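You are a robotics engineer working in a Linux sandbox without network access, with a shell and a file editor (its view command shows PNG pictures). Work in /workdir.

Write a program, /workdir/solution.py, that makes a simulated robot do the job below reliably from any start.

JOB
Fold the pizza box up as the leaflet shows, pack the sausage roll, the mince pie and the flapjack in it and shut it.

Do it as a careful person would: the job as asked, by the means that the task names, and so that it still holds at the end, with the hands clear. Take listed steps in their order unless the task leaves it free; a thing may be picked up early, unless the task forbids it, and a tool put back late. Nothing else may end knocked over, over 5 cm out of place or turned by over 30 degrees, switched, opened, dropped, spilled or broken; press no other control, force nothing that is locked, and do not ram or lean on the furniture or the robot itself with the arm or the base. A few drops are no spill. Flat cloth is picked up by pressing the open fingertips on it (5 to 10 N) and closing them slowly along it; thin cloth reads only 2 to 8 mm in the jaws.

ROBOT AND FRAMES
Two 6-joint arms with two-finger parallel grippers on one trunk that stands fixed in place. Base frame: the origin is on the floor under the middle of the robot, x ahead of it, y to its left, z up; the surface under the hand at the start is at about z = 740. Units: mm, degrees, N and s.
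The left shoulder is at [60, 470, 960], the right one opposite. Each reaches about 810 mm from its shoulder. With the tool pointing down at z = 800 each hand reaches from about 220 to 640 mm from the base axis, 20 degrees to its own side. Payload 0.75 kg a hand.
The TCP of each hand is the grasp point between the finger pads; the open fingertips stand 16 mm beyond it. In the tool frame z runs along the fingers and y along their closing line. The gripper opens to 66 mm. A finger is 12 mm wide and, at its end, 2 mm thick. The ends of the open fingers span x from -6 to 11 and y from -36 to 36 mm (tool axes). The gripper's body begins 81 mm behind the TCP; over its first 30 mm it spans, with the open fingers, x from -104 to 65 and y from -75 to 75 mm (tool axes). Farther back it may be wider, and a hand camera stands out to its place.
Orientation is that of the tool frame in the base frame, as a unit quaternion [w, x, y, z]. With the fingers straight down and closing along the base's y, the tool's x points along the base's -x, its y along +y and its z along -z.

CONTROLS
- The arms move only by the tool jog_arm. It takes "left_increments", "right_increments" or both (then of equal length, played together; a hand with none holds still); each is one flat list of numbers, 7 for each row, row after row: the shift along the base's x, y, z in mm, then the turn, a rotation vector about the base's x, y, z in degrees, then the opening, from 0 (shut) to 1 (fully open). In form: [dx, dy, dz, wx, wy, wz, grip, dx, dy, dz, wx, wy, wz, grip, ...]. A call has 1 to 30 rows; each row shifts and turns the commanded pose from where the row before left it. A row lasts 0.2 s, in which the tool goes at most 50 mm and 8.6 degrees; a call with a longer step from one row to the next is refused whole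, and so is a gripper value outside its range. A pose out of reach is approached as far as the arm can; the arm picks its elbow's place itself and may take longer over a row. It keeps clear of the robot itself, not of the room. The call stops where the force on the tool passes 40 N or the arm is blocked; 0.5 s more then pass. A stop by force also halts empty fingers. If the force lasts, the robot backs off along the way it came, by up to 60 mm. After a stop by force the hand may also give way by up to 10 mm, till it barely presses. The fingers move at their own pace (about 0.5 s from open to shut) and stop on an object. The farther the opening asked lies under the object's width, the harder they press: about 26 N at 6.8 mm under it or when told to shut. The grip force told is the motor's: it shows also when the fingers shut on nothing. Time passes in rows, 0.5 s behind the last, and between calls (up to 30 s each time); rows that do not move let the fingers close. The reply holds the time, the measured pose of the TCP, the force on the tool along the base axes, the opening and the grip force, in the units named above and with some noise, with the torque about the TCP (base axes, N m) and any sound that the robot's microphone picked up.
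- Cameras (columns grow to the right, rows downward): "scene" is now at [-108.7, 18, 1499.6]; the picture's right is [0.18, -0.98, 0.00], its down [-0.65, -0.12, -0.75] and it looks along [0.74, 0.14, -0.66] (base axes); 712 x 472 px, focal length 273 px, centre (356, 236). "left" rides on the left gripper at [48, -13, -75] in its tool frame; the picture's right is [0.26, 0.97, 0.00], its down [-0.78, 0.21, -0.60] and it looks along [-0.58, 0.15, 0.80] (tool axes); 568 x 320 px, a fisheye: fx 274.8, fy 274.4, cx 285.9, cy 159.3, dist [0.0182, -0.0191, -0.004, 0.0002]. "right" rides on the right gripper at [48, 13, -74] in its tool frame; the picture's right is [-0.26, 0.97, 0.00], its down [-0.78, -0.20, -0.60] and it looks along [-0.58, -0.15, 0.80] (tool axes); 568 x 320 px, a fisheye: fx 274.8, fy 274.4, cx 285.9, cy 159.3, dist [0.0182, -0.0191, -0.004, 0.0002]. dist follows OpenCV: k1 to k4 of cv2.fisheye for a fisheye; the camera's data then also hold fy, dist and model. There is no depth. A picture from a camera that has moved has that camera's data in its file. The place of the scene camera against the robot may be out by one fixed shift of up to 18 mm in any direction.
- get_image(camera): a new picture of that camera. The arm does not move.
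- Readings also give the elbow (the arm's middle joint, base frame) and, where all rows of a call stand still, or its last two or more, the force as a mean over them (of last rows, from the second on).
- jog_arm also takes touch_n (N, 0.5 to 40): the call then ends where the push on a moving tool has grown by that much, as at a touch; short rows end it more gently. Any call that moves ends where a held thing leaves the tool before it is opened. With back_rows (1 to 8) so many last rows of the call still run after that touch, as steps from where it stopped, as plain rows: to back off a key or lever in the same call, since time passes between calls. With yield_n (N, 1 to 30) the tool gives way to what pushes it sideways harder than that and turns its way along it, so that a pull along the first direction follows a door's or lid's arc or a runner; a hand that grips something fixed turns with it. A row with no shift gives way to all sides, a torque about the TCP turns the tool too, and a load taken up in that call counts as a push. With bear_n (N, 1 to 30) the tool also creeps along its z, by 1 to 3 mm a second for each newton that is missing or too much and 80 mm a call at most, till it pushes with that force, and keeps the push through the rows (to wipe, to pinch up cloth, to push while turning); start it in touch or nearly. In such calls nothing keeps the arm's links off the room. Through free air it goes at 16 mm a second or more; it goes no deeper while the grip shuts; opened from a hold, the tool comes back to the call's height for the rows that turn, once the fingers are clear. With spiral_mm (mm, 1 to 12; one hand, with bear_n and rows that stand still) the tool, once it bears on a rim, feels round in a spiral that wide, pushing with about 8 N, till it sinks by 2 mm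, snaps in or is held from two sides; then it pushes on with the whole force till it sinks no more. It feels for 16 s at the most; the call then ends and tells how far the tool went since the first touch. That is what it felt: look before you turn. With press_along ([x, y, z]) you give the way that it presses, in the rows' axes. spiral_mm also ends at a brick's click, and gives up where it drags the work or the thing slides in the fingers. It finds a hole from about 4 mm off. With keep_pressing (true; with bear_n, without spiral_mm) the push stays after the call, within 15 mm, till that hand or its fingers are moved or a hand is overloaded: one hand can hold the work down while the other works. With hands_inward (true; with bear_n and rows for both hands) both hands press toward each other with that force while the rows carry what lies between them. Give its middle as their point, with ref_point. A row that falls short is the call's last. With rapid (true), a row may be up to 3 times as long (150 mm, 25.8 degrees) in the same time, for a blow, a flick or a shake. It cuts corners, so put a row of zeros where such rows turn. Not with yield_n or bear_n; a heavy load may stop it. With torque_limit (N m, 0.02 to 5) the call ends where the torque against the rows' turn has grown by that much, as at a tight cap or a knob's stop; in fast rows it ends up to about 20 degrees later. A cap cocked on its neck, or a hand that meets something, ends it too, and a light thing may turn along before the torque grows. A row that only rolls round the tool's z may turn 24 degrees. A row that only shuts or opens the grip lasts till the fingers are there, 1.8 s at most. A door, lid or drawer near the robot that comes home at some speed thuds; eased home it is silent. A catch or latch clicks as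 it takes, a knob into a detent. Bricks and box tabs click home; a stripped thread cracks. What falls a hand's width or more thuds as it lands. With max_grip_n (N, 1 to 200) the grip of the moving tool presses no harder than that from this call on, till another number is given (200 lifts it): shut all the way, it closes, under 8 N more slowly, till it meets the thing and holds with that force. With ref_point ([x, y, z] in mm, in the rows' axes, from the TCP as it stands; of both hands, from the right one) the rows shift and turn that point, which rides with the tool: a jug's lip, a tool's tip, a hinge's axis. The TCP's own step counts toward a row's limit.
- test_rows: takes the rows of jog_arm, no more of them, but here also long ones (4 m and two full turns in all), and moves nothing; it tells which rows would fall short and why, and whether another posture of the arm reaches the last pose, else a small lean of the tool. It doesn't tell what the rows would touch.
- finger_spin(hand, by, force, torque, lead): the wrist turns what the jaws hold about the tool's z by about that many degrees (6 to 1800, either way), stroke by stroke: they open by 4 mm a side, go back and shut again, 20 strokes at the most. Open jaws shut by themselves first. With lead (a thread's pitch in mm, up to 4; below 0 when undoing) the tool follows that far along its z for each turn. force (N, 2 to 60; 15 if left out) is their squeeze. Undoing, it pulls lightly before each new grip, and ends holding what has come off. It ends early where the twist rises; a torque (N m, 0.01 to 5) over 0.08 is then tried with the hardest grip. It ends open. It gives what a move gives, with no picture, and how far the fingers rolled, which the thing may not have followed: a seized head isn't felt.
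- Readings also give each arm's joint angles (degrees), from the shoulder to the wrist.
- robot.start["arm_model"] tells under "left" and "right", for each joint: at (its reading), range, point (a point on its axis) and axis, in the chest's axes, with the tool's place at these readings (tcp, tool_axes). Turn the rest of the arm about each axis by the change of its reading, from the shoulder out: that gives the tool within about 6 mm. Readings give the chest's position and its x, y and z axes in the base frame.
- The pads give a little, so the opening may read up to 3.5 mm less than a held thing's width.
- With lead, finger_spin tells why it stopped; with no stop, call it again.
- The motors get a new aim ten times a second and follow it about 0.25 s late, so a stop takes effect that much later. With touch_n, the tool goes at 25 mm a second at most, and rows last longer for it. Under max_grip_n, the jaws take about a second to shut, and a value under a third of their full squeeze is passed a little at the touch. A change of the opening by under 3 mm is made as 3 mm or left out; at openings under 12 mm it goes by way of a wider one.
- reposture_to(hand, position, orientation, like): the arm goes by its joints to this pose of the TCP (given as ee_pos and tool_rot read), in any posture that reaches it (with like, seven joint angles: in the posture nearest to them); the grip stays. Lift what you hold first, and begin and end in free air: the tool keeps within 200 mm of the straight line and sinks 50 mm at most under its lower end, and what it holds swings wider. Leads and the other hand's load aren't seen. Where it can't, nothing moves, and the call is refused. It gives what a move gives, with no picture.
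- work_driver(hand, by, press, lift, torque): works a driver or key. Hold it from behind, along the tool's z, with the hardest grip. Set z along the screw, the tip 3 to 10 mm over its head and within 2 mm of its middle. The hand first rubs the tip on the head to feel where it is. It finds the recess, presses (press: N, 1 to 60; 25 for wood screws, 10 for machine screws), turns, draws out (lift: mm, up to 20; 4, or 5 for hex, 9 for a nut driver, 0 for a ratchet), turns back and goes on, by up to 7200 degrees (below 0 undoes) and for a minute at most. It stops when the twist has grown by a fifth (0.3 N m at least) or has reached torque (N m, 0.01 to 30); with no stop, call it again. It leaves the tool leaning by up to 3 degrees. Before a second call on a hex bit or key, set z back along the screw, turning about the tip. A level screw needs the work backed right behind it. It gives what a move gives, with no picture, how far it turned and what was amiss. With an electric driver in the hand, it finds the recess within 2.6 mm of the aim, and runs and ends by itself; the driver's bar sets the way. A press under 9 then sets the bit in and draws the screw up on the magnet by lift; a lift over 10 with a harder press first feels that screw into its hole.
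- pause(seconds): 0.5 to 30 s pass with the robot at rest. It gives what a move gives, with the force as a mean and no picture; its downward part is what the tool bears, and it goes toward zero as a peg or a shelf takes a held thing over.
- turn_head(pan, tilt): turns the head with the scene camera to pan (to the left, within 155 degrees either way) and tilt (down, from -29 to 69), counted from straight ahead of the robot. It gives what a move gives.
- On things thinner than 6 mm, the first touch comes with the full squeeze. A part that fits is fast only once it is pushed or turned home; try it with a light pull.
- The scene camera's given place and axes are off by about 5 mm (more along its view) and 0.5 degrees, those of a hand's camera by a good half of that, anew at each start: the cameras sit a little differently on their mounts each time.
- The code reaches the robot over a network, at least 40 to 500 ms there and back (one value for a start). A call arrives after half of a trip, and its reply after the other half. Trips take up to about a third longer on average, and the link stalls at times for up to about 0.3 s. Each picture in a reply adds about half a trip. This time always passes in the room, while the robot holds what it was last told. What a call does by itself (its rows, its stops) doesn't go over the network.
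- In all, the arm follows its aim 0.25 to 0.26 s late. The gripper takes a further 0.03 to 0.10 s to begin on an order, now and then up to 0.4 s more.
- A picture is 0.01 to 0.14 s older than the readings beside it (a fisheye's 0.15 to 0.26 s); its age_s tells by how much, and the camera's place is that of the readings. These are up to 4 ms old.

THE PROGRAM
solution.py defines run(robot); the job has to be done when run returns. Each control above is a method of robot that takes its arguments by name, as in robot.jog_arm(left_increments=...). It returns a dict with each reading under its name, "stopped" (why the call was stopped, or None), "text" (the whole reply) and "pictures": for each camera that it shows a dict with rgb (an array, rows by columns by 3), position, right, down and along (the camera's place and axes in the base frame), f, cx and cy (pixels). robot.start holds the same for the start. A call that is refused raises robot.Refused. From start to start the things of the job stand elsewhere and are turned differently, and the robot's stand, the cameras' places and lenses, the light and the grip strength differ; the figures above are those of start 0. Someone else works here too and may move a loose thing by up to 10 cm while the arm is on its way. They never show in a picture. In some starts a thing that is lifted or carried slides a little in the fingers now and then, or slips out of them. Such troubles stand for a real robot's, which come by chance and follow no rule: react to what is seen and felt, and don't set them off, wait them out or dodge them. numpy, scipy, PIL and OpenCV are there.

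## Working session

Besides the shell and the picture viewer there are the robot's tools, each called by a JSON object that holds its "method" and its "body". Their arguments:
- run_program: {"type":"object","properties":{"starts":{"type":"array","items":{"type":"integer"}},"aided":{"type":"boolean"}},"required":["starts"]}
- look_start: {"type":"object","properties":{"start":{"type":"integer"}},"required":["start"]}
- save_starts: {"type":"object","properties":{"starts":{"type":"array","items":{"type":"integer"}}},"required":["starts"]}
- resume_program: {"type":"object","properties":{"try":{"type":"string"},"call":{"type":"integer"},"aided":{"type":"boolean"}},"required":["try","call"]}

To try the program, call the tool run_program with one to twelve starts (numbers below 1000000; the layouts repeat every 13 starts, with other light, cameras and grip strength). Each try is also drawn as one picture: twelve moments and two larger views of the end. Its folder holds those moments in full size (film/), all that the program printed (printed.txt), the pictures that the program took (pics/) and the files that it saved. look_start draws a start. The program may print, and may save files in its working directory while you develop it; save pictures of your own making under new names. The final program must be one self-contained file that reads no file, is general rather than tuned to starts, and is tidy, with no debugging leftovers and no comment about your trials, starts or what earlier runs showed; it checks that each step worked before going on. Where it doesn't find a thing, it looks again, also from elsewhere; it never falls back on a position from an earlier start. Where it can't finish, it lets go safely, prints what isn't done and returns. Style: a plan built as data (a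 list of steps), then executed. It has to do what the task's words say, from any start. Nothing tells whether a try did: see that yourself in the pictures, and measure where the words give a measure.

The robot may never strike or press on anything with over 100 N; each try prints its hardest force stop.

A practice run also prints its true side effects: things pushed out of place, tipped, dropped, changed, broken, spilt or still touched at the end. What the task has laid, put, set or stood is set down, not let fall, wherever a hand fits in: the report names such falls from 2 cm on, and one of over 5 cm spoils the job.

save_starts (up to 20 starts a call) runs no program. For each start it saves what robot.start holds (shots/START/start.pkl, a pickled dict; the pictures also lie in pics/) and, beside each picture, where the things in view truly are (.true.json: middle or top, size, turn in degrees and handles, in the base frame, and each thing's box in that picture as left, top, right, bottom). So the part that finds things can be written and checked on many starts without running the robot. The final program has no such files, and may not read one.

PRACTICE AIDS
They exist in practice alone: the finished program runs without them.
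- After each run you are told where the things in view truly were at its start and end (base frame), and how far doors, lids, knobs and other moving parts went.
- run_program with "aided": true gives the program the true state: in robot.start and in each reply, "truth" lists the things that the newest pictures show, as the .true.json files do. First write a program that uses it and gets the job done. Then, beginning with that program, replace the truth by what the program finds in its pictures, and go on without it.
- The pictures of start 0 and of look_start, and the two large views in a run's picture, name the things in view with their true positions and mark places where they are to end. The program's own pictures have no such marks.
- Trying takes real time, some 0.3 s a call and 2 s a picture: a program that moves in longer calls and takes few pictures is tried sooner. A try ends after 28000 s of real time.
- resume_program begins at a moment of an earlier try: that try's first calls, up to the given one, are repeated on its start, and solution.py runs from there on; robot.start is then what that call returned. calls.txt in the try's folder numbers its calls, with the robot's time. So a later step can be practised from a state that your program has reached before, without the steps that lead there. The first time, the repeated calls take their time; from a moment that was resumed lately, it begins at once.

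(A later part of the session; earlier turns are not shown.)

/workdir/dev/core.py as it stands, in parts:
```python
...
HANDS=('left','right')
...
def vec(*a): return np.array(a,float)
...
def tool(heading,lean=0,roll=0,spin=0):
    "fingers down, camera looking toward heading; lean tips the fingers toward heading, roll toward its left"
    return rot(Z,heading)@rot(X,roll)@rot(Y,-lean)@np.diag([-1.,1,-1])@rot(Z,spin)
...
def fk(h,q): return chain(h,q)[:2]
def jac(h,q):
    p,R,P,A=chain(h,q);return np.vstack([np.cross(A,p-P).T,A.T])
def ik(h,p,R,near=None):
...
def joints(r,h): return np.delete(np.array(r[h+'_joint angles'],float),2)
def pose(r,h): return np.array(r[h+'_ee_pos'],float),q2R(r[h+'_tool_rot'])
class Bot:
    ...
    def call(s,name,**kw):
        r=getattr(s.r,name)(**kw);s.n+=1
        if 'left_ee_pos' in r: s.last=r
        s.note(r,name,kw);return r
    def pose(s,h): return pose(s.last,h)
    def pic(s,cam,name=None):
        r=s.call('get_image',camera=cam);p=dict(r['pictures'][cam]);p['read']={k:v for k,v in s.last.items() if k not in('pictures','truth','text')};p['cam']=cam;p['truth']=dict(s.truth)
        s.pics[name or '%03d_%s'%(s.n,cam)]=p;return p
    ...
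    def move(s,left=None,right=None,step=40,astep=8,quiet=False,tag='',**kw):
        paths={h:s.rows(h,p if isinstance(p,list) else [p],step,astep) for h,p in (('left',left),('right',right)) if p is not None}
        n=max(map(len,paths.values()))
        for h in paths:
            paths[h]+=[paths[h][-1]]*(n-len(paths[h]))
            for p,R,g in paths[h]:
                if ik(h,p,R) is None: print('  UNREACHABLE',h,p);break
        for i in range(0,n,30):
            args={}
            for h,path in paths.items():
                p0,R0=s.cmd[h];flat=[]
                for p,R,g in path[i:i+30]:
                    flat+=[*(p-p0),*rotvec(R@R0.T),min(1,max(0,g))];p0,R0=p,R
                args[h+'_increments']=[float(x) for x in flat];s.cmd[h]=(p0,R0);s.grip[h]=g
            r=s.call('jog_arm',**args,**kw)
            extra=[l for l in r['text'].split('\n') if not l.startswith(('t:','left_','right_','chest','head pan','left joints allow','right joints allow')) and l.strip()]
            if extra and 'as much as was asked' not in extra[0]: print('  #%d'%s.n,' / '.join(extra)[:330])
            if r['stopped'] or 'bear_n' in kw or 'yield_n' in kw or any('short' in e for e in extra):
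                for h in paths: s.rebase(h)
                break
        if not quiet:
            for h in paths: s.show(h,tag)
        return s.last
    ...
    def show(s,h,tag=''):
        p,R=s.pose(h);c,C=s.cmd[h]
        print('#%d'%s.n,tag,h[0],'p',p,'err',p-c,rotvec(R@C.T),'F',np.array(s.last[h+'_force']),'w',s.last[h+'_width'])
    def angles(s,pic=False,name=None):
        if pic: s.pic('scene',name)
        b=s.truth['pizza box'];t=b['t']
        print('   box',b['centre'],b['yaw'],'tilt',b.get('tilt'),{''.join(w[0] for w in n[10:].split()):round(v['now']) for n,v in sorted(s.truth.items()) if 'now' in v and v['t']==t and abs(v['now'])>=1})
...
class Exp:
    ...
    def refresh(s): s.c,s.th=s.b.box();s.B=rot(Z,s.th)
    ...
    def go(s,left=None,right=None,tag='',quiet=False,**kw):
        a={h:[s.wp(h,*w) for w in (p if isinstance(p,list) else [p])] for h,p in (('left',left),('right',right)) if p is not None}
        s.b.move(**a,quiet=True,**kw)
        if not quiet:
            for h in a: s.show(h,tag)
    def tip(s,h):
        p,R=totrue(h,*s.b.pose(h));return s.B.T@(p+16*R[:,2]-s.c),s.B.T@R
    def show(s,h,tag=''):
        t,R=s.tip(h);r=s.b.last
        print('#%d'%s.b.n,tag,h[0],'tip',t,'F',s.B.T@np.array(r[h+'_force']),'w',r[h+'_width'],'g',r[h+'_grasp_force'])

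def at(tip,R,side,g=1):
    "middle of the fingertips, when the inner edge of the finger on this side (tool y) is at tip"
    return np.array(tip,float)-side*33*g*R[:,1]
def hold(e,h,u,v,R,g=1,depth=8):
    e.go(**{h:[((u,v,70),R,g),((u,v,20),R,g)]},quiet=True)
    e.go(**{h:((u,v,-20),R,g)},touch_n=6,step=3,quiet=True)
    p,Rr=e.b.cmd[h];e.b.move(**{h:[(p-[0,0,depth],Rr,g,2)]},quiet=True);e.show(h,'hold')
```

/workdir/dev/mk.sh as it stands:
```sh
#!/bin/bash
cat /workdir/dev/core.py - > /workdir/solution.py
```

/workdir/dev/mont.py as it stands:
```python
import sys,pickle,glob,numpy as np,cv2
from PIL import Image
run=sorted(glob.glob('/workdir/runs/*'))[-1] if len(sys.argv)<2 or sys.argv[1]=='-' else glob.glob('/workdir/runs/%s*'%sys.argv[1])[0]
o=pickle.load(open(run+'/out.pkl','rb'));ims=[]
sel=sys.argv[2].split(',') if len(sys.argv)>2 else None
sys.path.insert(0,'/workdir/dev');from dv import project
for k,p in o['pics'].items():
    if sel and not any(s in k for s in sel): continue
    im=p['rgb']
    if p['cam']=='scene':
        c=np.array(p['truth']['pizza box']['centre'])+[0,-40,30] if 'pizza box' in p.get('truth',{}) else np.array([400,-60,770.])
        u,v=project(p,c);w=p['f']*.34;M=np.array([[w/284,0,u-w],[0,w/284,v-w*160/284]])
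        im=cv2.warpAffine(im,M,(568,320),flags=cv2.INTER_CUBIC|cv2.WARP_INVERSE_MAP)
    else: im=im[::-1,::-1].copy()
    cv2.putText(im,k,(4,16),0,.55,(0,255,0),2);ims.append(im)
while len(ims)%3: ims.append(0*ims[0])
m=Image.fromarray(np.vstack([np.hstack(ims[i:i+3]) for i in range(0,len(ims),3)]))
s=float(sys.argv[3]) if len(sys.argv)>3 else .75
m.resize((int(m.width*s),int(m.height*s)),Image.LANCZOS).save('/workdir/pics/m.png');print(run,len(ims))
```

```bash
cd /workdir; cat >> dev/core.py <<'E'
def shift(e,h,d,n=1,g=None,**kw):
    p,R=e.b.cmd[h];e.b.move(**{h:[(p+e.B@np.array(d,float),R,g,n)]},quiet=True,**kw)
def stop_if(c,msg):
    if c: raise SystemExit(msg)
E
dev/mk.sh <<'E'
def exp(b):
    e=Exp(b)
    b.move(right=(vec(330,-250,950),tool(60)),quiet=True)
    hold(e,'left',0,40,tool(-90,40),depth=10)
    shift(e,'left',(25,0,0),5);e.show('left');b.angles();e.refresh()
    R=tool(90,20,-20);v=-45
    side=1 if R[0,1]<0 else -1
    W=lambda u,z,n=1:(at((u,v,z),R,side),R,1,n)
    e.go(right=[W(-135,70),W(-135,15)])
    e.go(right=W(-135,-20),touch_n=6,step=3)
    z0=e.tip('right')[0][2]+side*33*R[2,1];print('z0',z0)
    b.pic('right')
    e.go(right=[W(-135,z0-2),W(-120,z0-2,4)]);b.angles();b.pic('right')
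    def arc(a,r): return W(-81.5-r*np.cos(np.radians(a)),z0+r*np.sin(np.radians(a)))
    e.go(right=[arc(a,38) for a in (0,4,8,12,16)]);b.angles();b.pic('right')
    e.go(right=[arc(a,36) for a in (20,25,30)]);b.angles();b.pic('right')
    for top in (45,60,90,120,150):
        e.go(right=[arc(a,35) for a in np.arange(20,top+1,5)],tag=top);b.angles();b.pic('right')
        e.go(right=[arc(a,35) for a in np.arange(top,0,-10)],quiet=True);b.angles()
    b.call('pause',seconds=20);b.angles()
E
```

```text
(no output)
```

{"method": "run_program", "body": {"starts": [4], "aided": true}}

```text
start 4: the program ran to its end; ended at 73 s after 30 calls; force stops 1, the hardest at 48 N; side effects: bake box is still touched; picture: runs/008_start4/film.png
truly, at the start (base frame, mm): pizza box middle [397.0, -62.0, 742.0], turned 180.0 degrees; sausage roll middle [317.0, 378.0, 759.0], turned -167.0 degrees; pizza box inside top [397.0, -63.0, 743.0], turned 180.0 degrees; mince pie middle [330.0, 294.0, 759.0], turned -171.0 degrees; flapjack middle [343.0, 210.0, 757.0], turned -176.0 degrees; pizza box right front ear middle [294.0, 51.0, 742.0], turned to 0.0 degrees (shut 90.0, open 0.0); pizza box right side middle [293.0, -61.0, 742.0], turned to -0.0 degrees (shut 90.0, open 0.0); pizza box front wall middle [398.0, 48.0, 742.0], turned to -0.0 degrees (shut 90.0, open 0.0); pizza box wall top middle [398.0, 74.0, 742.0], turned to 0.0 degrees (shut 90.0, open 0.0); pizza box inner wall middle [398.0, 99.0, 742.0], turned to 0.0 degrees (shut 90.0, open 0.0); slate board middle [330.0, 294.0, 744.0], turned -171.0 degrees; pizza box right back ear middle [293.0, -170.0, 742.0], turned to -0.0 degrees (shut 90.0, open 0.0); pizza box back wall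 middle [397.0, -171.0, 742.0], turned to -0.0 degrees (shut 90.0, open 0.0); pizza box left front ear middle [502.0, 49.0, 742.0], turned to 0.0 degrees (shut 90.0, open 0.0); pizza box left side middle [501.0, -62.0, 742.0], turned to -0.0 degrees (shut 90.0, open 0.0); pizza box left back ear middle [501.0, -171.0, 742.0], turned to -0.0 degrees (shut 90.0, open 0.0)
truly, at the end (base frame, mm): pizza box middle [412.0, -71.0, 742.0], turned 177.0 degrees; sausage roll middle [317.0, 378.0, 759.0], turned -167.0 degrees; pizza box inside top [412.0, -73.0, 743.0], turned 177.0 degrees; mince pie middle [330.0, 294.0, 759.0], turned -171.0 degrees; flapjack middle [343.0, 210.0, 757.0], turned -176.0 degrees; pizza box front wall middle [417.0, 38.0, 742.0], turned to 0.0 degrees (shut 90.0, open 0.0); pizza box right back ear middle [303.0, -175.0, 742.0], turned to 0.0 degrees (shut 90.0, open 0.0); pizza box right side middle [308.0, -66.0, 742.0], turned to 0.0 degrees (shut 90.0, open 0.0); pizza box wall top middle [419.0, 64.0, 742.0], turned to -0.0 degrees (shut 90.0, open 0.0); pizza box inner wall middle [420.0, 89.0, 742.0], turned to -0.0 degrees (shut 90.0, open 0.0); pizza box right front ear middle [314.0, 45.0, 742.0], turned to 0.0 degrees (shut 90.0, open 0.0); pizza box back wall middle [407.0, -180.0, 741.0], turned to -0.0 degrees (shut 90.0, open 0.0); pizza box left side middle [516.0, -76.0, 742.0], turned to 0.0 degrees (shut 90.0, open 0.0); pizza box right lid wing middle [308.0, -283.0, 742.0], turned to 0.0 degrees (shut 90.0, open 0.0); pizza box lid middle [402.0, -284.0, 741.0], turned to 0.0 degrees (shut 90.0, open 0.0); pizza box left back ear middle [511.0, -185.0, 742.0], turned to 0.0 degrees (shut 90.0, open 0.0)
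truly, parts that move: pizza box right front ear turns from 90 (shut) to 0 (open) degrees: 0 at the start, 0 to 0 on the way, 0 at the end; pizza box right side turns from 90 (shut) to 0 (open) degrees: -0 at the start, -0 to -0 on the way, 0 at the end; pizza box front wall turns from 90 (shut) to 0 (open) degrees: -0 at the start, -0 to -0 on the way, 0 at the end; pizza box wall top turns from 90 (shut) to 0 (open) degrees: 0 at the start, 0 to 0 on the way, -0 at the end; pizza box inner wall turns from 90 (shut) to 0 (open) degrees: 0 at the start, 0 to 0 on the way, -0 at the end; pizza box right back ear turns from 90 (shut) to 0 (open) degrees: -0 at the start, -0 to -0 on the way, 0 at the end; pizza box back wall turns from 90 (shut) to 0 (open) degrees: -0 at the start, -0 to -0 on the way, -0 at the end; pizza box left front ear turns from 90 (shut) to 0 (open) degrees: 0 at the start, 0 to 0 on the way, 0 at the end
#4 hold l tip [-1.  42.4  5.1] F [-4.   5.1  7.8] w 66.0 g 0.0
#5  l tip [14.8 37.2  4.4] F [-8.5  6.5  8.2] w 65.7 g 0.0
   box [412.0, -71.0, 741.0] 177.0 tilt 0 {}
#6  r tip [-109.4  -46.1   32.6] F [0.7 1.5 2.4] w 66.0 g 0.0
#7  r tip [-110.9  -49.2   13.1] F [-1.9 -1.5  6. ] w 66.0 g 0.0
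z0 1.8620764793721136
  #9 stops so far: 1, the hardest at 48 N / stopped in row 4 (right hand): the force on the tool passed its limit at 48 N (the readings are from after the stop); the commanded pose is now the measured one
#9  r tip [-110.3  -47.    15.1] F [-2.6 -1.7  5.8] w 66.0 g 0.1
   box [412.0, -71.0, 741.0] 177.0 tilt 0 {}
  #11 stops so far: 1, the hardest at 48 N
#11  r tip [-91.7 -49.5  14.6] F [ 1.1  0.5 -3.7] w 66.0 g 0.0
   box [412.0, -71.0, 741.0] 177.0 tilt 0 {}
  #13 stops so far: 1, the hardest at 48 N
#13  r tip [-84.8 -49.6  21.8] F [ 1.3  1.9 -5.3] w 66.0 g 0.0
   box [412.0, -71.0, 742.0] 177.0 tilt 0 {}
  #15 stops so far: 1, the hardest at 48 N
#15 45 r tip [-80.2 -48.8  27.4] F [ 1.1  0.1 -5.5] w 66.0 g 0.0
   box [412.0, -71.0, 742.0] 177.0 tilt 0 {}
  #17 stops so far: 1, the hardest at 48 N
   box [412.0, -71.0, 742.0] 177.0 tilt 0 {}
  #18 stops so far: 1, the hardest at 48 N
#18 60 r tip [-72.5 -48.8  33.2] F [ 1.5 -0.2 -5.5] w 66.0 g 0.0
   box [412.0, -71.0, 742.0] 177.0 tilt 0 {}
  #20 stops so far: 1, the hardest at 48 N
   box [412.0, -71.0, 742.0] 177.0 tilt 0 {}
  #21 stops so far: 1, the hardest at 48 N
#21 90 r tip [-54.6 -47.3  42.2] F [-2.1 -2.6 -3.7] w 66.0 g 0.0
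   box [412.0, -71.0, 742.0] 177.0 tilt 0 {}
  #23 stops so far: 1, the hardest at 48 N
   box [412.0, -71.0, 742.0] 177.0 tilt 0 {}
  #24 stops so far: 1, the hardest at 48 N
#24 120 r tip [-35.4 -45.8  43.4] F [-2.8 -4.8  3.2] w 66.0 g 0.0
   box [412.0, -71.0, 742.0] 177.0 tilt 0 {}
  #26 stops so far: 1, the hardest at 48 N
   box [412.0, -71.0, 742.0] 177.0 tilt 0 {}
  #27 stops so far: 1, the hardest at 48 N
#27 150 r tip [-22.8 -45.8  31.4] F [-3.9 -3.7  3.4] w 66.0 g 0.0
   box [412.0, -71.0, 742.0] 177.0 tilt 0 {}
  #29 stops so far: 1, the hardest at 48 N
   box [412.0, -71.0, 742.0] 177.0 tilt 0 {}
   box [412.0, -71.0, 742.0] 177.0 tilt 0 {}
```

```bash
cd /workdir; python3 dev/mont.py
```

```text
/workdir/runs/008_start4 9
```

View /workdir/pics/m.png

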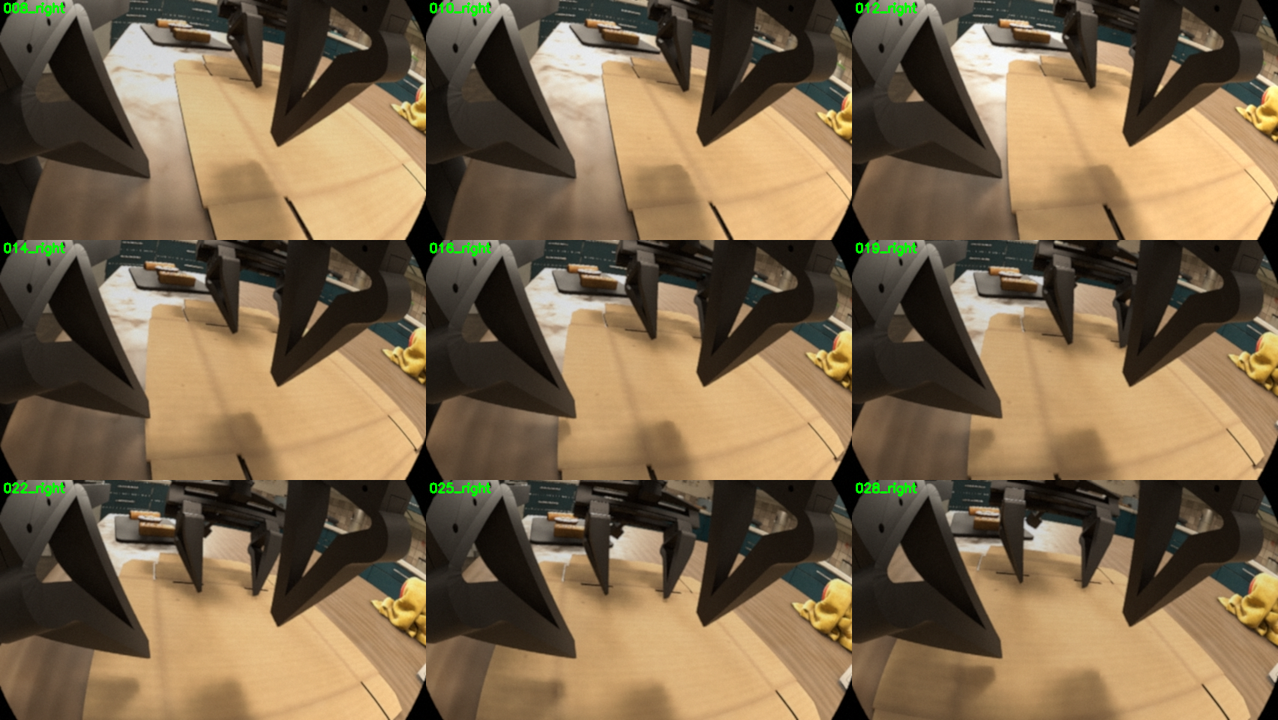

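```bash
cd /workdir; python3 - <<'E'
s=open('dev/core.py').read()
s=s.replace("'right joints allow'))","'right joints allow','stops so far'))")
s+='''
def sync(b,h,p,R):
    q=Rot.from_matrix(R).as_quat();b.cmd[h]=(np.array(p,float),R)
    b.call('reposture_to',hand=h,position=[float(x) for x in p],orientation=[float(x) for x in (q[3],*q[:3])])
'''
open('dev/core.py','w').write(s)
E
dev/mk.sh <<'E'
def exp(b):
    e=Exp(b)
    sync(b,'left',vec(300,400,950),tool(-30))
    sync(b,'right',vec(380,-150,850),tool(80,20))
    for h in HANDS:
        q0=ik(h,*b.cmd[h]);q=q0.copy()
        for d,n in [(4,4),(1,1),(-.4,1),(-.4,1),(-.4,1),(-.8,1),(-1,1),(-4,2),(-1,5),(.5,1),(.5,1),(1,1),(1,1),(0,10),(4,1)]:
            q=q+d*vec(1,1,-1,1,1,1);b.move(**{h:(*fk(h,q),1,n)},quiet=True)
    b.move(right=(vec(330,-300,950),tool(60)),quiet=True)
    R=tool(90,15);h='right'
    e.go(right=[((-20,-50,60),R,1),((-20,-50,20),R,1)],quiet=True)
    b.pic(h)
    for z in (14,10,7,4,1,-2,-6,-10,-15,-20):
        e.go(right=((-20,-50,z),R,1),quiet=True)
        if z in (10,4,-2,-10,-20): b.pic(h)
    for u,v in ((-10,-50),(0,-50),(-20,-50),(-30,-50),(-40,-50),(-20,-50),(-20,-55),(-20,-60),(-20,-50),(-20,-45)):
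        e.go(right=((u,v,-12),R,1,2),quiet=True);b.angles()
        if (u,v) in ((0,-50),(-40,-50),(-20,-60)): b.pic(h)
    e.go(right=((-20,-50,60),R,1),quiet=True)
E
cat > dev/ident.py <<'E'
import sys,glob;sys.path.insert(0,'/workdir/dev')
from core import *
np.set_printoptions(precision=2,suppress=True,linewidth=170)
o=pickle.load(open(sorted(glob.glob('/workdir/runs/*'))[-1]+'/out.pkl','rb'))
for e in o['log']:
    for h in HANDS:
        if h+'_increments' in e['kw'] or e['kw'].get('hand')==h:
            r=e['r'];qq=joints(r,h);qc=ik(h,*e['cmd'][h],qq);qr=ik(h,*pose(r,h),qq)
            F=np.array(r[h+'_force']);T=np.array(r[h+'_ft_torque']);J=jac(h,qq)
            print(h[0],'%5.1f'%qc[0],'e',qr-qc,'dp',(pose(r,h)[0]-e['cmd'][h][0]).round(1),'F',F,'T',T,'tau',(J[:3].T@F/1000+J[3:].T@T).round(1))
E
```

```text
(no output)
```

{"method": "run_program", "body": {"starts": [4], "aided": true}}

```text
start 4: the program ran to its end; ended at 61 s after 64 calls; force stops 2, the hardest at 40 N; side effects: none; picture: runs/009_start4/film.png
truly, at the start (base frame, mm): pizza box middle [397.0, -62.0, 742.0], turned 180.0 degrees; sausage roll middle [317.0, 378.0, 759.0], turned -167.0 degrees; pizza box inside top [397.0, -63.0, 743.0], turned 180.0 degrees; mince pie middle [330.0, 294.0, 759.0], turned -171.0 degrees; flapjack middle [343.0, 210.0, 757.0], turned -176.0 degrees; pizza box right front ear middle [294.0, 51.0, 742.0], turned to 0.0 degrees (shut 90.0, open 0.0); pizza box right side middle [293.0, -61.0, 742.0], turned to -0.0 degrees (shut 90.0, open 0.0); pizza box front wall middle [398.0, 48.0, 742.0], turned to -0.0 degrees (shut 90.0, open 0.0); pizza box wall top middle [398.0, 74.0, 742.0], turned to 0.0 degrees (shut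 90.0, open 0.0); pizza box inner wall middle [398.0, 99.0, 742.0], turned to 0.0 degrees (shut 90.0, open 0.0); slate board middle [330.0, 294.0, 744.0], turned -171.0 degrees; pizza box right back ear middle [293.0, -170.0, 742.0], turned to -0.0 degrees (shut 90.0, open 0.0); pizza box back wall middle [397.0, -171.0, 742.0], turned to -0.0 degrees (shut 90.0, open 0.0); pizza box left front ear middle [502.0, 49.0, 742.0], turned to 0.0 degrees (shut 90.0, open 0.0); pizza box left side middle [501.0, -62.0, 742.0], turned to -0.0 degrees (shut 90.0, open 0.0); pizza box left back ear middle [501.0, -171.0, 742.0], turned to -0.0 degrees (shut 90.0, open 0.0)
truly, at the end (base frame, mm): pizza box middle [404.0, -51.0, 742.0], turned 180.0 degrees; sausage roll middle [317.0, 378.0, 759.0], turned -167.0 degrees; pizza box inside top [404.0, -52.0, 743.0], turned 180.0 degrees; mince pie middle [330.0, 294.0, 759.0], turned -171.0 degrees; flapjack middle [343.0, 210.0, 757.0], turned -176.0 degrees; pizza box back wall middle [404.0, -160.0, 742.0], turned to 0.1 degrees (shut 90.0, open 0.0); pizza box right back ear middle [300.0, -159.0, 742.0], turned to 0.6 degrees (shut 90.0, open 0.0); pizza box right side middle [300.0, -50.0, 742.0], turned to 0.1 degrees (shut 90.0, open 0.0); pizza box left back ear middle [508.0, -160.0, 742.0], turned to 0.0 degrees (shut 90.0, open 0.0); pizza box lid middle [403.0, -264.0, 742.0], turned to -0.2 degrees (shut 90.0, open 0.0); pizza box left side middle [508.0, -51.0, 742.0], turned to 0.0 degrees (shut 90.0, open 0.0); pizza box right lid wing middle [309.0, -266.0, 742.0], turned to 0.0 degrees (shut 90.0, open 0.0); pizza box front wall middle [405.0, 59.0, 742.0], turned to 0.2 degrees (shut 90.0, open 0.0);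 pizza box left lid wing middle [497.0, -268.0, 742.0], turned to 0.0 degrees (shut 90.0, open 0.0); pizza box right front ear middle [301.0, 62.0, 742.0], turned to 0.0 degrees (shut 90.0, open 0.0); pizza box wall top middle [405.0, 84.0, 742.0], turned to 0.0 degrees (shut 90.0, open 0.0)
truly, parts that move: pizza box right front ear turns from 90 (shut) to 0 (open) degrees: 0 at the start, 0 to 0 on the way, 0 at the end; pizza box right side turns from 90 (shut) to 0 (open) degrees: -0 at the start, -0 to 0.1 on the way, 0.1 at the end; pizza box front wall turns from 90 (shut) to 0 (open) degrees: -0 at the start, -0 to 0.2 on the way, 0.2 at the end; pizza box wall top turns from 90 (shut) to 0 (open) degrees: 0 at the start, 0 to 0 on the way, 0 at the end; pizza box inner wall turns from 90 (shut) to 0 (open) degrees: 0 at the start, 0 to 0 on the way, 0 at the end; pizza box right back ear turns from 90 (shut) to 0 (open) degrees: -0 at the start, -0 to 0.6 on the way, 0.6 at the end; pizza box back wall turns from 90 (shut) to 0 (open) degrees: -0 at the start, -0 to 0.3 on the way, 0.1 at the end; pizza box left front ear turns from 90 (shut) to 0 (open) degrees: 0 at the start, 0 to 0 on the way, 0 at the end
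  #46 stopped in row 1 (right hand): the force on the tool passed its limit at 40 N (the readings are from after the stop); the commanded pose is now the measured one
  #49 stopped in row 1 (right hand): the force on the tool passed its limit at 40 N (the readings are from after the stop); the commanded pose is now the measured one
   box [409.0, -49.0, 741.0] 180.0 tilt 0 {}
   box [414.0, -45.0, 741.0] 180.0 tilt 0 {}
   box [414.0, -45.0, 741.0] 180.0 tilt 0 {}
   box [410.0, -49.0, 741.0] 180.0 tilt 0 {}
   box [404.0, -52.0, 741.0] 179.0 tilt 0 {}
   box [404.0, -52.0, 741.0] 179.0 tilt 0 {}
   box [404.0, -52.0, 741.0] 179.0 tilt 0 {}
   box [404.0, -51.0, 741.0] 179.0 tilt 0 {}
   box [404.0, -51.0, 741.0] 179.0 tilt 0 {}
   box [405.0, -50.0, 741.0] 180.0 tilt 0 {}
```

```bash
cd /workdir; python3 dev/ident.py
```

```text
l  16.3 e [-0.06  1.03 -0.12  0.15  0.35 -0.25] dp [-0.8  0.  -3.9] F [ 6.4 -2.5  0. ] T [0.1  0.13 0.01] tau [ 0.1  0.1 -2.   0.1 -1.2  0. ]
r  39.4 e [ 0.1   1.83 -0.21 -0.38  0.37  0.59] dp [ -3.2  -2.2 -13.8] F [ 7.4  7.1 -3.8] T [-0.13  0.13  0.08] tau [-0.   0.6 -2.6  0.2 -1.6 -0. ]
l  20.3 e [-0.2   0.22  0.73 -0.21 -0.08 -0.09] dp [-2.9  2.8 -4.4] F [-5.8  1.8 -2. ] T [ 0.04 -0.19 -0.02] tau [ 0.2  0.4  2.3 -0.1  1.  -0. ]
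l  21.3 e [ 0.08  0.05  0.84 -0.52 -0.24 -0.04] dp [-3.1  2.7 -4.2] F [-5.7  2.6 -2.1] T [ 0.02 -0.19 -0.01] tau [ 0.   0.4  2.4 -0.2  1.  -0. ]
l  20.9 e [ 0.14  0.49  0.34 -0.15  0.25  0.04] dp [-2.7  0.9 -3.7] F [-2.7  0.  -0.9] T [-0.01 -0.15  0.01] tau [0.3 0.1 0.9 0.1 0.3 0. ]
l  20.5 e [0.18 0.77 0.1  0.04 0.07 0.15] dp [-1.2 -0.5 -3.9] F [ 6.4 -4.1  1.1] T [0.   0.22 0.04] tau [ 0.3 -0.2 -2.4  0.4 -1.2  0. ]
l  20.1 e [0.08 1.02 0.01 0.12 0.03 0.15] dp [-0.6 -0.6 -4.6] F [ 6.8 -1.9  1.1] T [-0.04  0.15  0.01] tau [-0.2 -0.2 -2.4  0.  -1.3  0. ]
l  19.3 e [ 0.05  1.08 -0.01  0.29  0.07 -0.15] dp [-0.8 -1.  -4.7] F [ 6.6 -2.7  0.5] T [-0.02  0.22  0.04] tau [-0.  -0.  -2.2  0.2 -1.2  0. ]
l  18.3 e [ 0.24  0.97  0.15  0.07 -0.03  0.39] dp [-1.3 -0.9 -5. ] F [ 6.9 -2.   0.8] T [-0.03  0.2   0.05] tau [-0.2 -0.1 -2.3  0.1 -1.2  0.1]
l  14.3 e [ 0.02  0.84  0.09  0.38  0.13 -0.07] dp [-1.5 -1.  -4.1] F [ 7.6 -2.6  0.4] T [-0.04  0.17  0.04] tau [ 0.2 -0.1 -2.5  0.2 -1.4  0. ]
l  13.3 e [ 0.45  1.11 -0.22  0.28  0.33  0.36] dp [-0.8 -2.7 -3.8] F [ 7.  -3.   0.5] T [-0.03  0.21  0.07] tau [ 0.3 -0.  -2.3  0.3 -1.3  0.1]
l  13.8 e [-0.01  0.57  0.34 -0.1  -0.18 -0.15] dp [-1.2  0.6 -4.1] F [ 0.8 -0.1 -1. ] T [-0.02 -0.21 -0.03] tau [ 0.   0.  -0.2 -0.1 -0.4 -0. ]
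l  14.3 e [-0.09  0.19  0.74 -0.24 -0.1   0.08] dp [-3.4  2.  -4.4] F [-5.6  2.2 -2.6] T [ 0.02 -0.18 -0.07] tau [-0.2  0.6  2.5 -0.2  1.  -0.1]
l  15.3 e [-0.06 -0.11  0.95 -0.13 -0.18  0.12] dp [-4.3  1.8 -4.1] F [-5.1  2.3 -2.1] T [-0.02 -0.18 -0.05] tau [-0.2  0.4  2.2 -0.2  0.9 -0. ]
l  16.3 e [ 0.19 -0.09  0.91 -0.48 -0.24 -0.01] dp [-3.8  1.9 -4. ] F [-4.4  2.  -2.8] T [ 0.06 -0.2  -0.04] tau [-0.1  0.6  2.1 -0.2  0.8 -0. ]
l  16.3 e [ 0.15  0.19  0.68 -0.22  0.05  0.22] dp [-3.8  1.2 -4.1] F [-4.2  1.3 -1.7] T [ 0.03 -0.13  0.  ] tau [-0.   0.4  1.7 -0.1  0.8  0. ]
l  20.3 e [ 0.03 -0.16  0.98 -0.47 -0.29 -0.01] dp [-3.6  2.9 -4. ] F [-5.3  2.4 -1.7] T [ 0.05 -0.14 -0.04] tau [ 0.   0.4  2.2 -0.2  1.  -0. ]
r  43.4 e [-0.15  0.06  1.09 -0.32 -0.38 -0.15] dp [-2.8 -5.8 -5.8] F [-5.6 -4.8  1.6] T [ 0.05 -0.19 -0.01] tau [ 0.6  0.   2.2 -0.2  1.2 -0.1]
r  44.4 e [-0.05  0.08  0.99 -0.4  -0.44 -0.01] dp [-2.6 -5.  -5.5] F [-5.9 -5.9  1. ] T [ 0.04 -0.26 -0.04] tau [ 0.4  0.4  2.6 -0.4  1.3 -0.1]
r  44.0 e [ 0.16  0.52  0.48 -0.17  0.06  0.34] dp [-4.1 -2.6 -6.6] F [-2.5 -1.3  0.7] T [ 0.09 -0.05 -0.05] tau [ 0.5 -0.1  0.7  0.1  0.5  0. ]
r  43.6 e [ 0.16  0.95  0.04 -0.12  0.34  0.4 ] dp [-3.6 -1.6 -8. ] F [ 0.9  2.2 -0.2] T [-0.05  0.22  0.01] tau [ 0.3  0.  -0.6  0.3 -0.1  0.1]
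r  43.2 e [ 0.13  1.35 -0.31 -0.07  0.56  0.49] dp [-3.2 -0.9 -9.5] F [ 4.6  4.7 -0.9] T [-0.06  0.24  0.05] tau [-0.2 -0.2 -2.   0.3 -1.   0. ]
r  42.4 e [ 0.19  1.87 -0.16 -0.21  0.35  0.77] dp [ -4.3  -2.  -14.4] F [ 7.1  6.7 -3.2] T [-0.04  0.19 -0.03] tau [-0.5  0.3 -2.7  0.3 -1.6  0.1]
r  41.4 e [ 0.22  1.9  -0.37 -0.36  0.57  0.84] dp [ -4.   -1.4 -13.7] F [ 6.2  7.  -3.9] T [-0.04  0.2   0.02] tau [ 0.1  0.7 -2.3  0.3 -1.4  0. ]
r  37.4 e [0.12 1.64 0.11 0.   0.05 0.08] dp [ -3.9  -1.7 -13.3] F [ 7.4  4.9 -2.9] T [-0.06  0.17  0.04] tau [-0.6  0.4 -2.4  0.1 -1.4  0. ]
r  36.4 e [ 0.43  1.75 -0.   -0.36  0.03  0.61] dp [ -4.6  -0.1 -13.7] F [ 7.6  6.7 -4.2] T [-0.01  0.18 -0.04] tau [-0.   0.8 -2.5  0.3 -1.5  0.1]
r  36.9 e [-0.01  1.21  0.5  -0.65 -0.16  0.06] dp [ -3.3  -4.3 -12.1] F [ 0.6 -1.1 -3. ] T [ 0.05 -0.19  0.  ] tau [-0.5  1.2  0.7 -0.3 -0.1 -0.1]
r  37.4 e [-0.11  0.71  0.96 -0.19 -0.46 -0.15] dp [ -3.9  -5.  -10.1] F [-3.3 -2.7 -1. ] T [ 0.03 -0.15  0.02] tau [ 0.1  0.8  1.8 -0.2  0.7 -0.1]
r  38.4 e [-0.1   0.27  0.84 -0.04 -0.23 -0.18] dp [-3.4 -4.  -6.2] F [-6.5 -4.2  0.9] T [ 0.11 -0.15 -0.07] tau [ 0.6  0.3  2.5 -0.   1.3  0. ]
r  39.4 e [-0.06  0.13  1.16 -0.46 -0.72 -0.28] dp [-3.  -5.2 -6.6] F [-6.  -5.4  1.2] T [ 0.03 -0.22  0.  ] tau [ 0.2  0.2  2.5 -0.3  1.3 -0.1]
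r  39.4 e [-0.05  0.13  1.13 -0.43 -0.81 -0.29] dp [-2.7 -4.8 -6.4] F [-4.9 -4.3  1.9] T [ 0.04 -0.18  0.01] tau [ 0.2 -0.3  1.7 -0.2  1.  -0.1]
r  43.4 e [ 0.05  0.09  1.03 -0.67 -0.44  0.12] dp [-3.2 -5.2 -6. ] F [-5.7 -5.2  0.6] T [ 0.04 -0.2  -0.03] tau [ 0.5  0.5  2.6 -0.3  1.3 -0. ]
r  32.2 e [-0.09  1.38 -0.03  0.4  -0.57 -0.35] dp [ 1.1  1.6 -7.6] F [6.7 4.2 0.4] T [ 0.15 -0.09 -0.03] tau [-0.  -0.4 -2.8  0.1 -1.7  0. ]
r  45.5 e [ 0.01  0.34  0.76 -0.43  0.1   0.38] dp [-4.4 -5.4 -6.4] F [-3.7 -3.9  2.9] T [-0.08  0.07  0.08] tau [ 0.2 -0.2  1.6 -0.1  1.1 -0.1]
r  45.5 e [ 0.06  0.2   0.82 -0.41 -0.06  0.42] dp [-4.3 -4.8 -5.4] F [-3.6 -4.5  3.9] T [-0.15  0.15  0.08] tau [-0.  -0.5  1.6 -0.2  1.2 -0. ]
r  45.5 e [ 0.06  0.15  0.8  -0.4  -0.11  0.43] dp [-4.  -4.5 -4.8] F [-3.7 -2.8  4. ] T [-0.17  0.12  0.06] tau [ 0.5 -0.8  1.1 -0.   1.  -0. ]
r  45.5 e [ 0.05 -0.14  0.7  -0.47  0.03  0.61] dp [-3.1 -3.7 -2.1] F [-3.6 -5.4  7.4] T [-0.24  0.    0.  ] tau [-0.4 -2.   0.9 -0.2  1.1 -0. ]
r  45.5 e [ 0.08 -0.48  0.7  -0.49  0.01  0.69] dp [-2.3 -2.7  0.7] F [-6.4 -7.3 13.4] T [-0.28 -0.21 -0.08] tau [-0.  -4.3  0.7 -0.2  1.3  0. ]
r  45.5 e [ 0.04 -0.81  0.69 -0.33  0.14  0.57] dp [-1.8 -2.   3.5] F [-7.6 -8.7 19.3] T [-0.35 -0.14 -0.06] tau [-0.  -6.7  0.1 -0.1  1.6  0. ]
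r  45.5 e [-0.   -1.07  0.54 -0.17  0.22  0.62] dp [-0.5 -0.7  6.3] F [-8.3 -9.3 22.9] T [-0.45 -0.08 -0.08] tau [ 0.  -8.1 -0.4 -0.1  1.7  0. ]
r  45.5 e [-0.1  -1.47  0.4   0.07  0.68  0.51] dp [ 0.2  0.1 10.1] F [ -8.8 -10.6  27.3] T [-0.44  0.63  0.18] tau [ 0.1 -9.5 -0.5  0.1  2.4 -0. ]
r  45.5 e [-0.08 -2.05  0.42 -0.33  1.09  0.79] dp [ 0.7  0.3 14.4] F [-0.1 -1.1  4.4] T [ 0.02  0.11 -0.04] tau [-0.3 -1.9 -0.7  0.1  0.   0.1]
r  45.5 e [-0.32 -2.58  0.47  1.    0.96 -0.65] dp [ 2.5  2.4 19.2] F [-10.1 -13.1  29.6] T [-0.41  1.11  0.31] tau [-0.1 -9.8  0.2  0.2  3.1 -0. ]
r  45.5 e [-0.29 -3.23  0.44  0.79  1.23 -0.11] dp [ 3.6  3.7 24.6] F [-0.7 -1.   3.2] T [ 0.07  0.17 -0.01] tau [-0.1 -1.2 -0.3  0.1  0.2  0.1]
r  44.6 e [ 0.43 -2.01  0.24  1.45  0.56 -0.52] dp [-1.8  7.6 16.2] F [-11.5 -11.2  23.5] T [-0.14  0.62  0.02] tau [ 0.7 -7.7  0.9  0.4  2.8  0.2]
r  43.8 e [ 1.25 -2.06  0.33  0.66  0.38  0.72] dp [-6.1 11.2 16.3] F [-12.7  -8.5  22.9] T [-0.11  0.7  -0.06] tau [ 1.9 -7.7  0.6  0.9  2.8  0.2]
r  45.5 e [-0.2  -1.23 -1.58  0.45 -0.28  0.8 ] dp [12.7 11.2 17.7] F [ 8.2  8.7 11.5] T [-0.11  0.56  0.01] tau [-0.2 -7.6 -7.4  0.8 -2.2  0.1]
r  46.4 e [-0.91 -1.29 -1.6   0.07 -0.24  0.76] dp [17.7  7.3 18. ] F [ 9.3  7.6 12.7] T [-0.11  0.59  0.01] tau [-1.  -8.1 -7.7  0.6 -2.3  0.2]
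r  47.4 e [-1.38 -1.28 -1.74 -0.2  -0.2   0.8 ] dp [21.4  5.3 18.1] F [10.7  5.5 13.4] T [-0.13  0.59  0.04] tau [-2.1 -8.2 -7.6  0.3 -2.4  0.1]
r  45.5 e [ 0.02 -2.03  0.04  0.4   0.65  0.77] dp [ 2.5  4.6 16.5] F [ -9.3 -10.6  23.9] T [-0.13  0.93  0.07] tau [ 0.1 -7.9  0.4  0.5  2.6  0.2]
r  45.0 e [ 0.51 -1.65 -0.77  0.25  0.76  1.11] dp [ 2.4 10.  16.7] F [-1.6 -0.8 21. ] T [-0.36  1.11  0.14] tau [ 0.5 -8.7 -3.7  0.8  0.7  0.2]
r  44.6 e [ 0.95 -1.47 -1.1   0.62  0.28  1.14] dp [ 2. 15. 17.] F [ 3.3  5.9 16.6] T [-0.22  0.84  0.09] tau [ 0.7 -8.5 -6.2  0.9 -1.   0.1]
r  45.5 e [ 0.03 -2.01 -0.01  0.5   0.6   0.37] dp [ 2.7  5.1 16.6] F [ -9.3 -10.6  24.2] T [-0.1   0.88  0.01] tau [ 0.1 -8.1  0.2  0.5  2.5  0.2]
r  46.0 e [-0.3  -2.11  0.2   0.16  0.67  0.06] dp [ 4.1  1.9 16.5] F [-11.4 -13.8  24.7] T [-0.14  0.93  0.14] tau [-0.  -7.6  1.6  0.3  3.2  0.1]
r  45.5 e [ 0.15  1.27 -0.22 -0.03 -0.08 -0.37] dp [-2.  -0.4 -9.4] F [ 2.3  4.1 -6.4] T [ 0.15 -0.1  -0.06] tau [ 0.4  2.2 -0.2  0.2 -0.8  0. ]
```

```bash
cd /workdir; dev/mk.sh <<'E'
def exp(b):
    rng=np.random.default_rng(int(b.last['left_ee_pos'][0]))
    sync(b,'left',vec(300,400,950),tool(-30))
    sync(b,'right',vec(330,-300,950),tool(30))
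    for k in range(24):
        a={}
        for h,s in (('left',1),('right',-1)):
            while 1:
                p=vec(rng.uniform(300,520),s*rng.uniform(100,330),rng.uniform(860,950));R=tool(-s*rng.uniform(20,100),rng.uniform(0,40),rng.uniform(-20,20))
                q=ik(h,p,R)
                if q is not None and q[2]>35 and 25<q[4]<110: break
            q2=q+rng.choice([-1,1],6)*rng.uniform(2,3,6)
            a[h]=[(p,R,1),(p,R,1),(*fk(h,q2),1,int(rng.integers(2,7)))]
        b.move(left=a['left'][:1],right=a['right'][:1],quiet=True)
        b.move(left=a['left'][2:],right=a['right'][2:],quiet=True)
E
```

```text
(no output)
```

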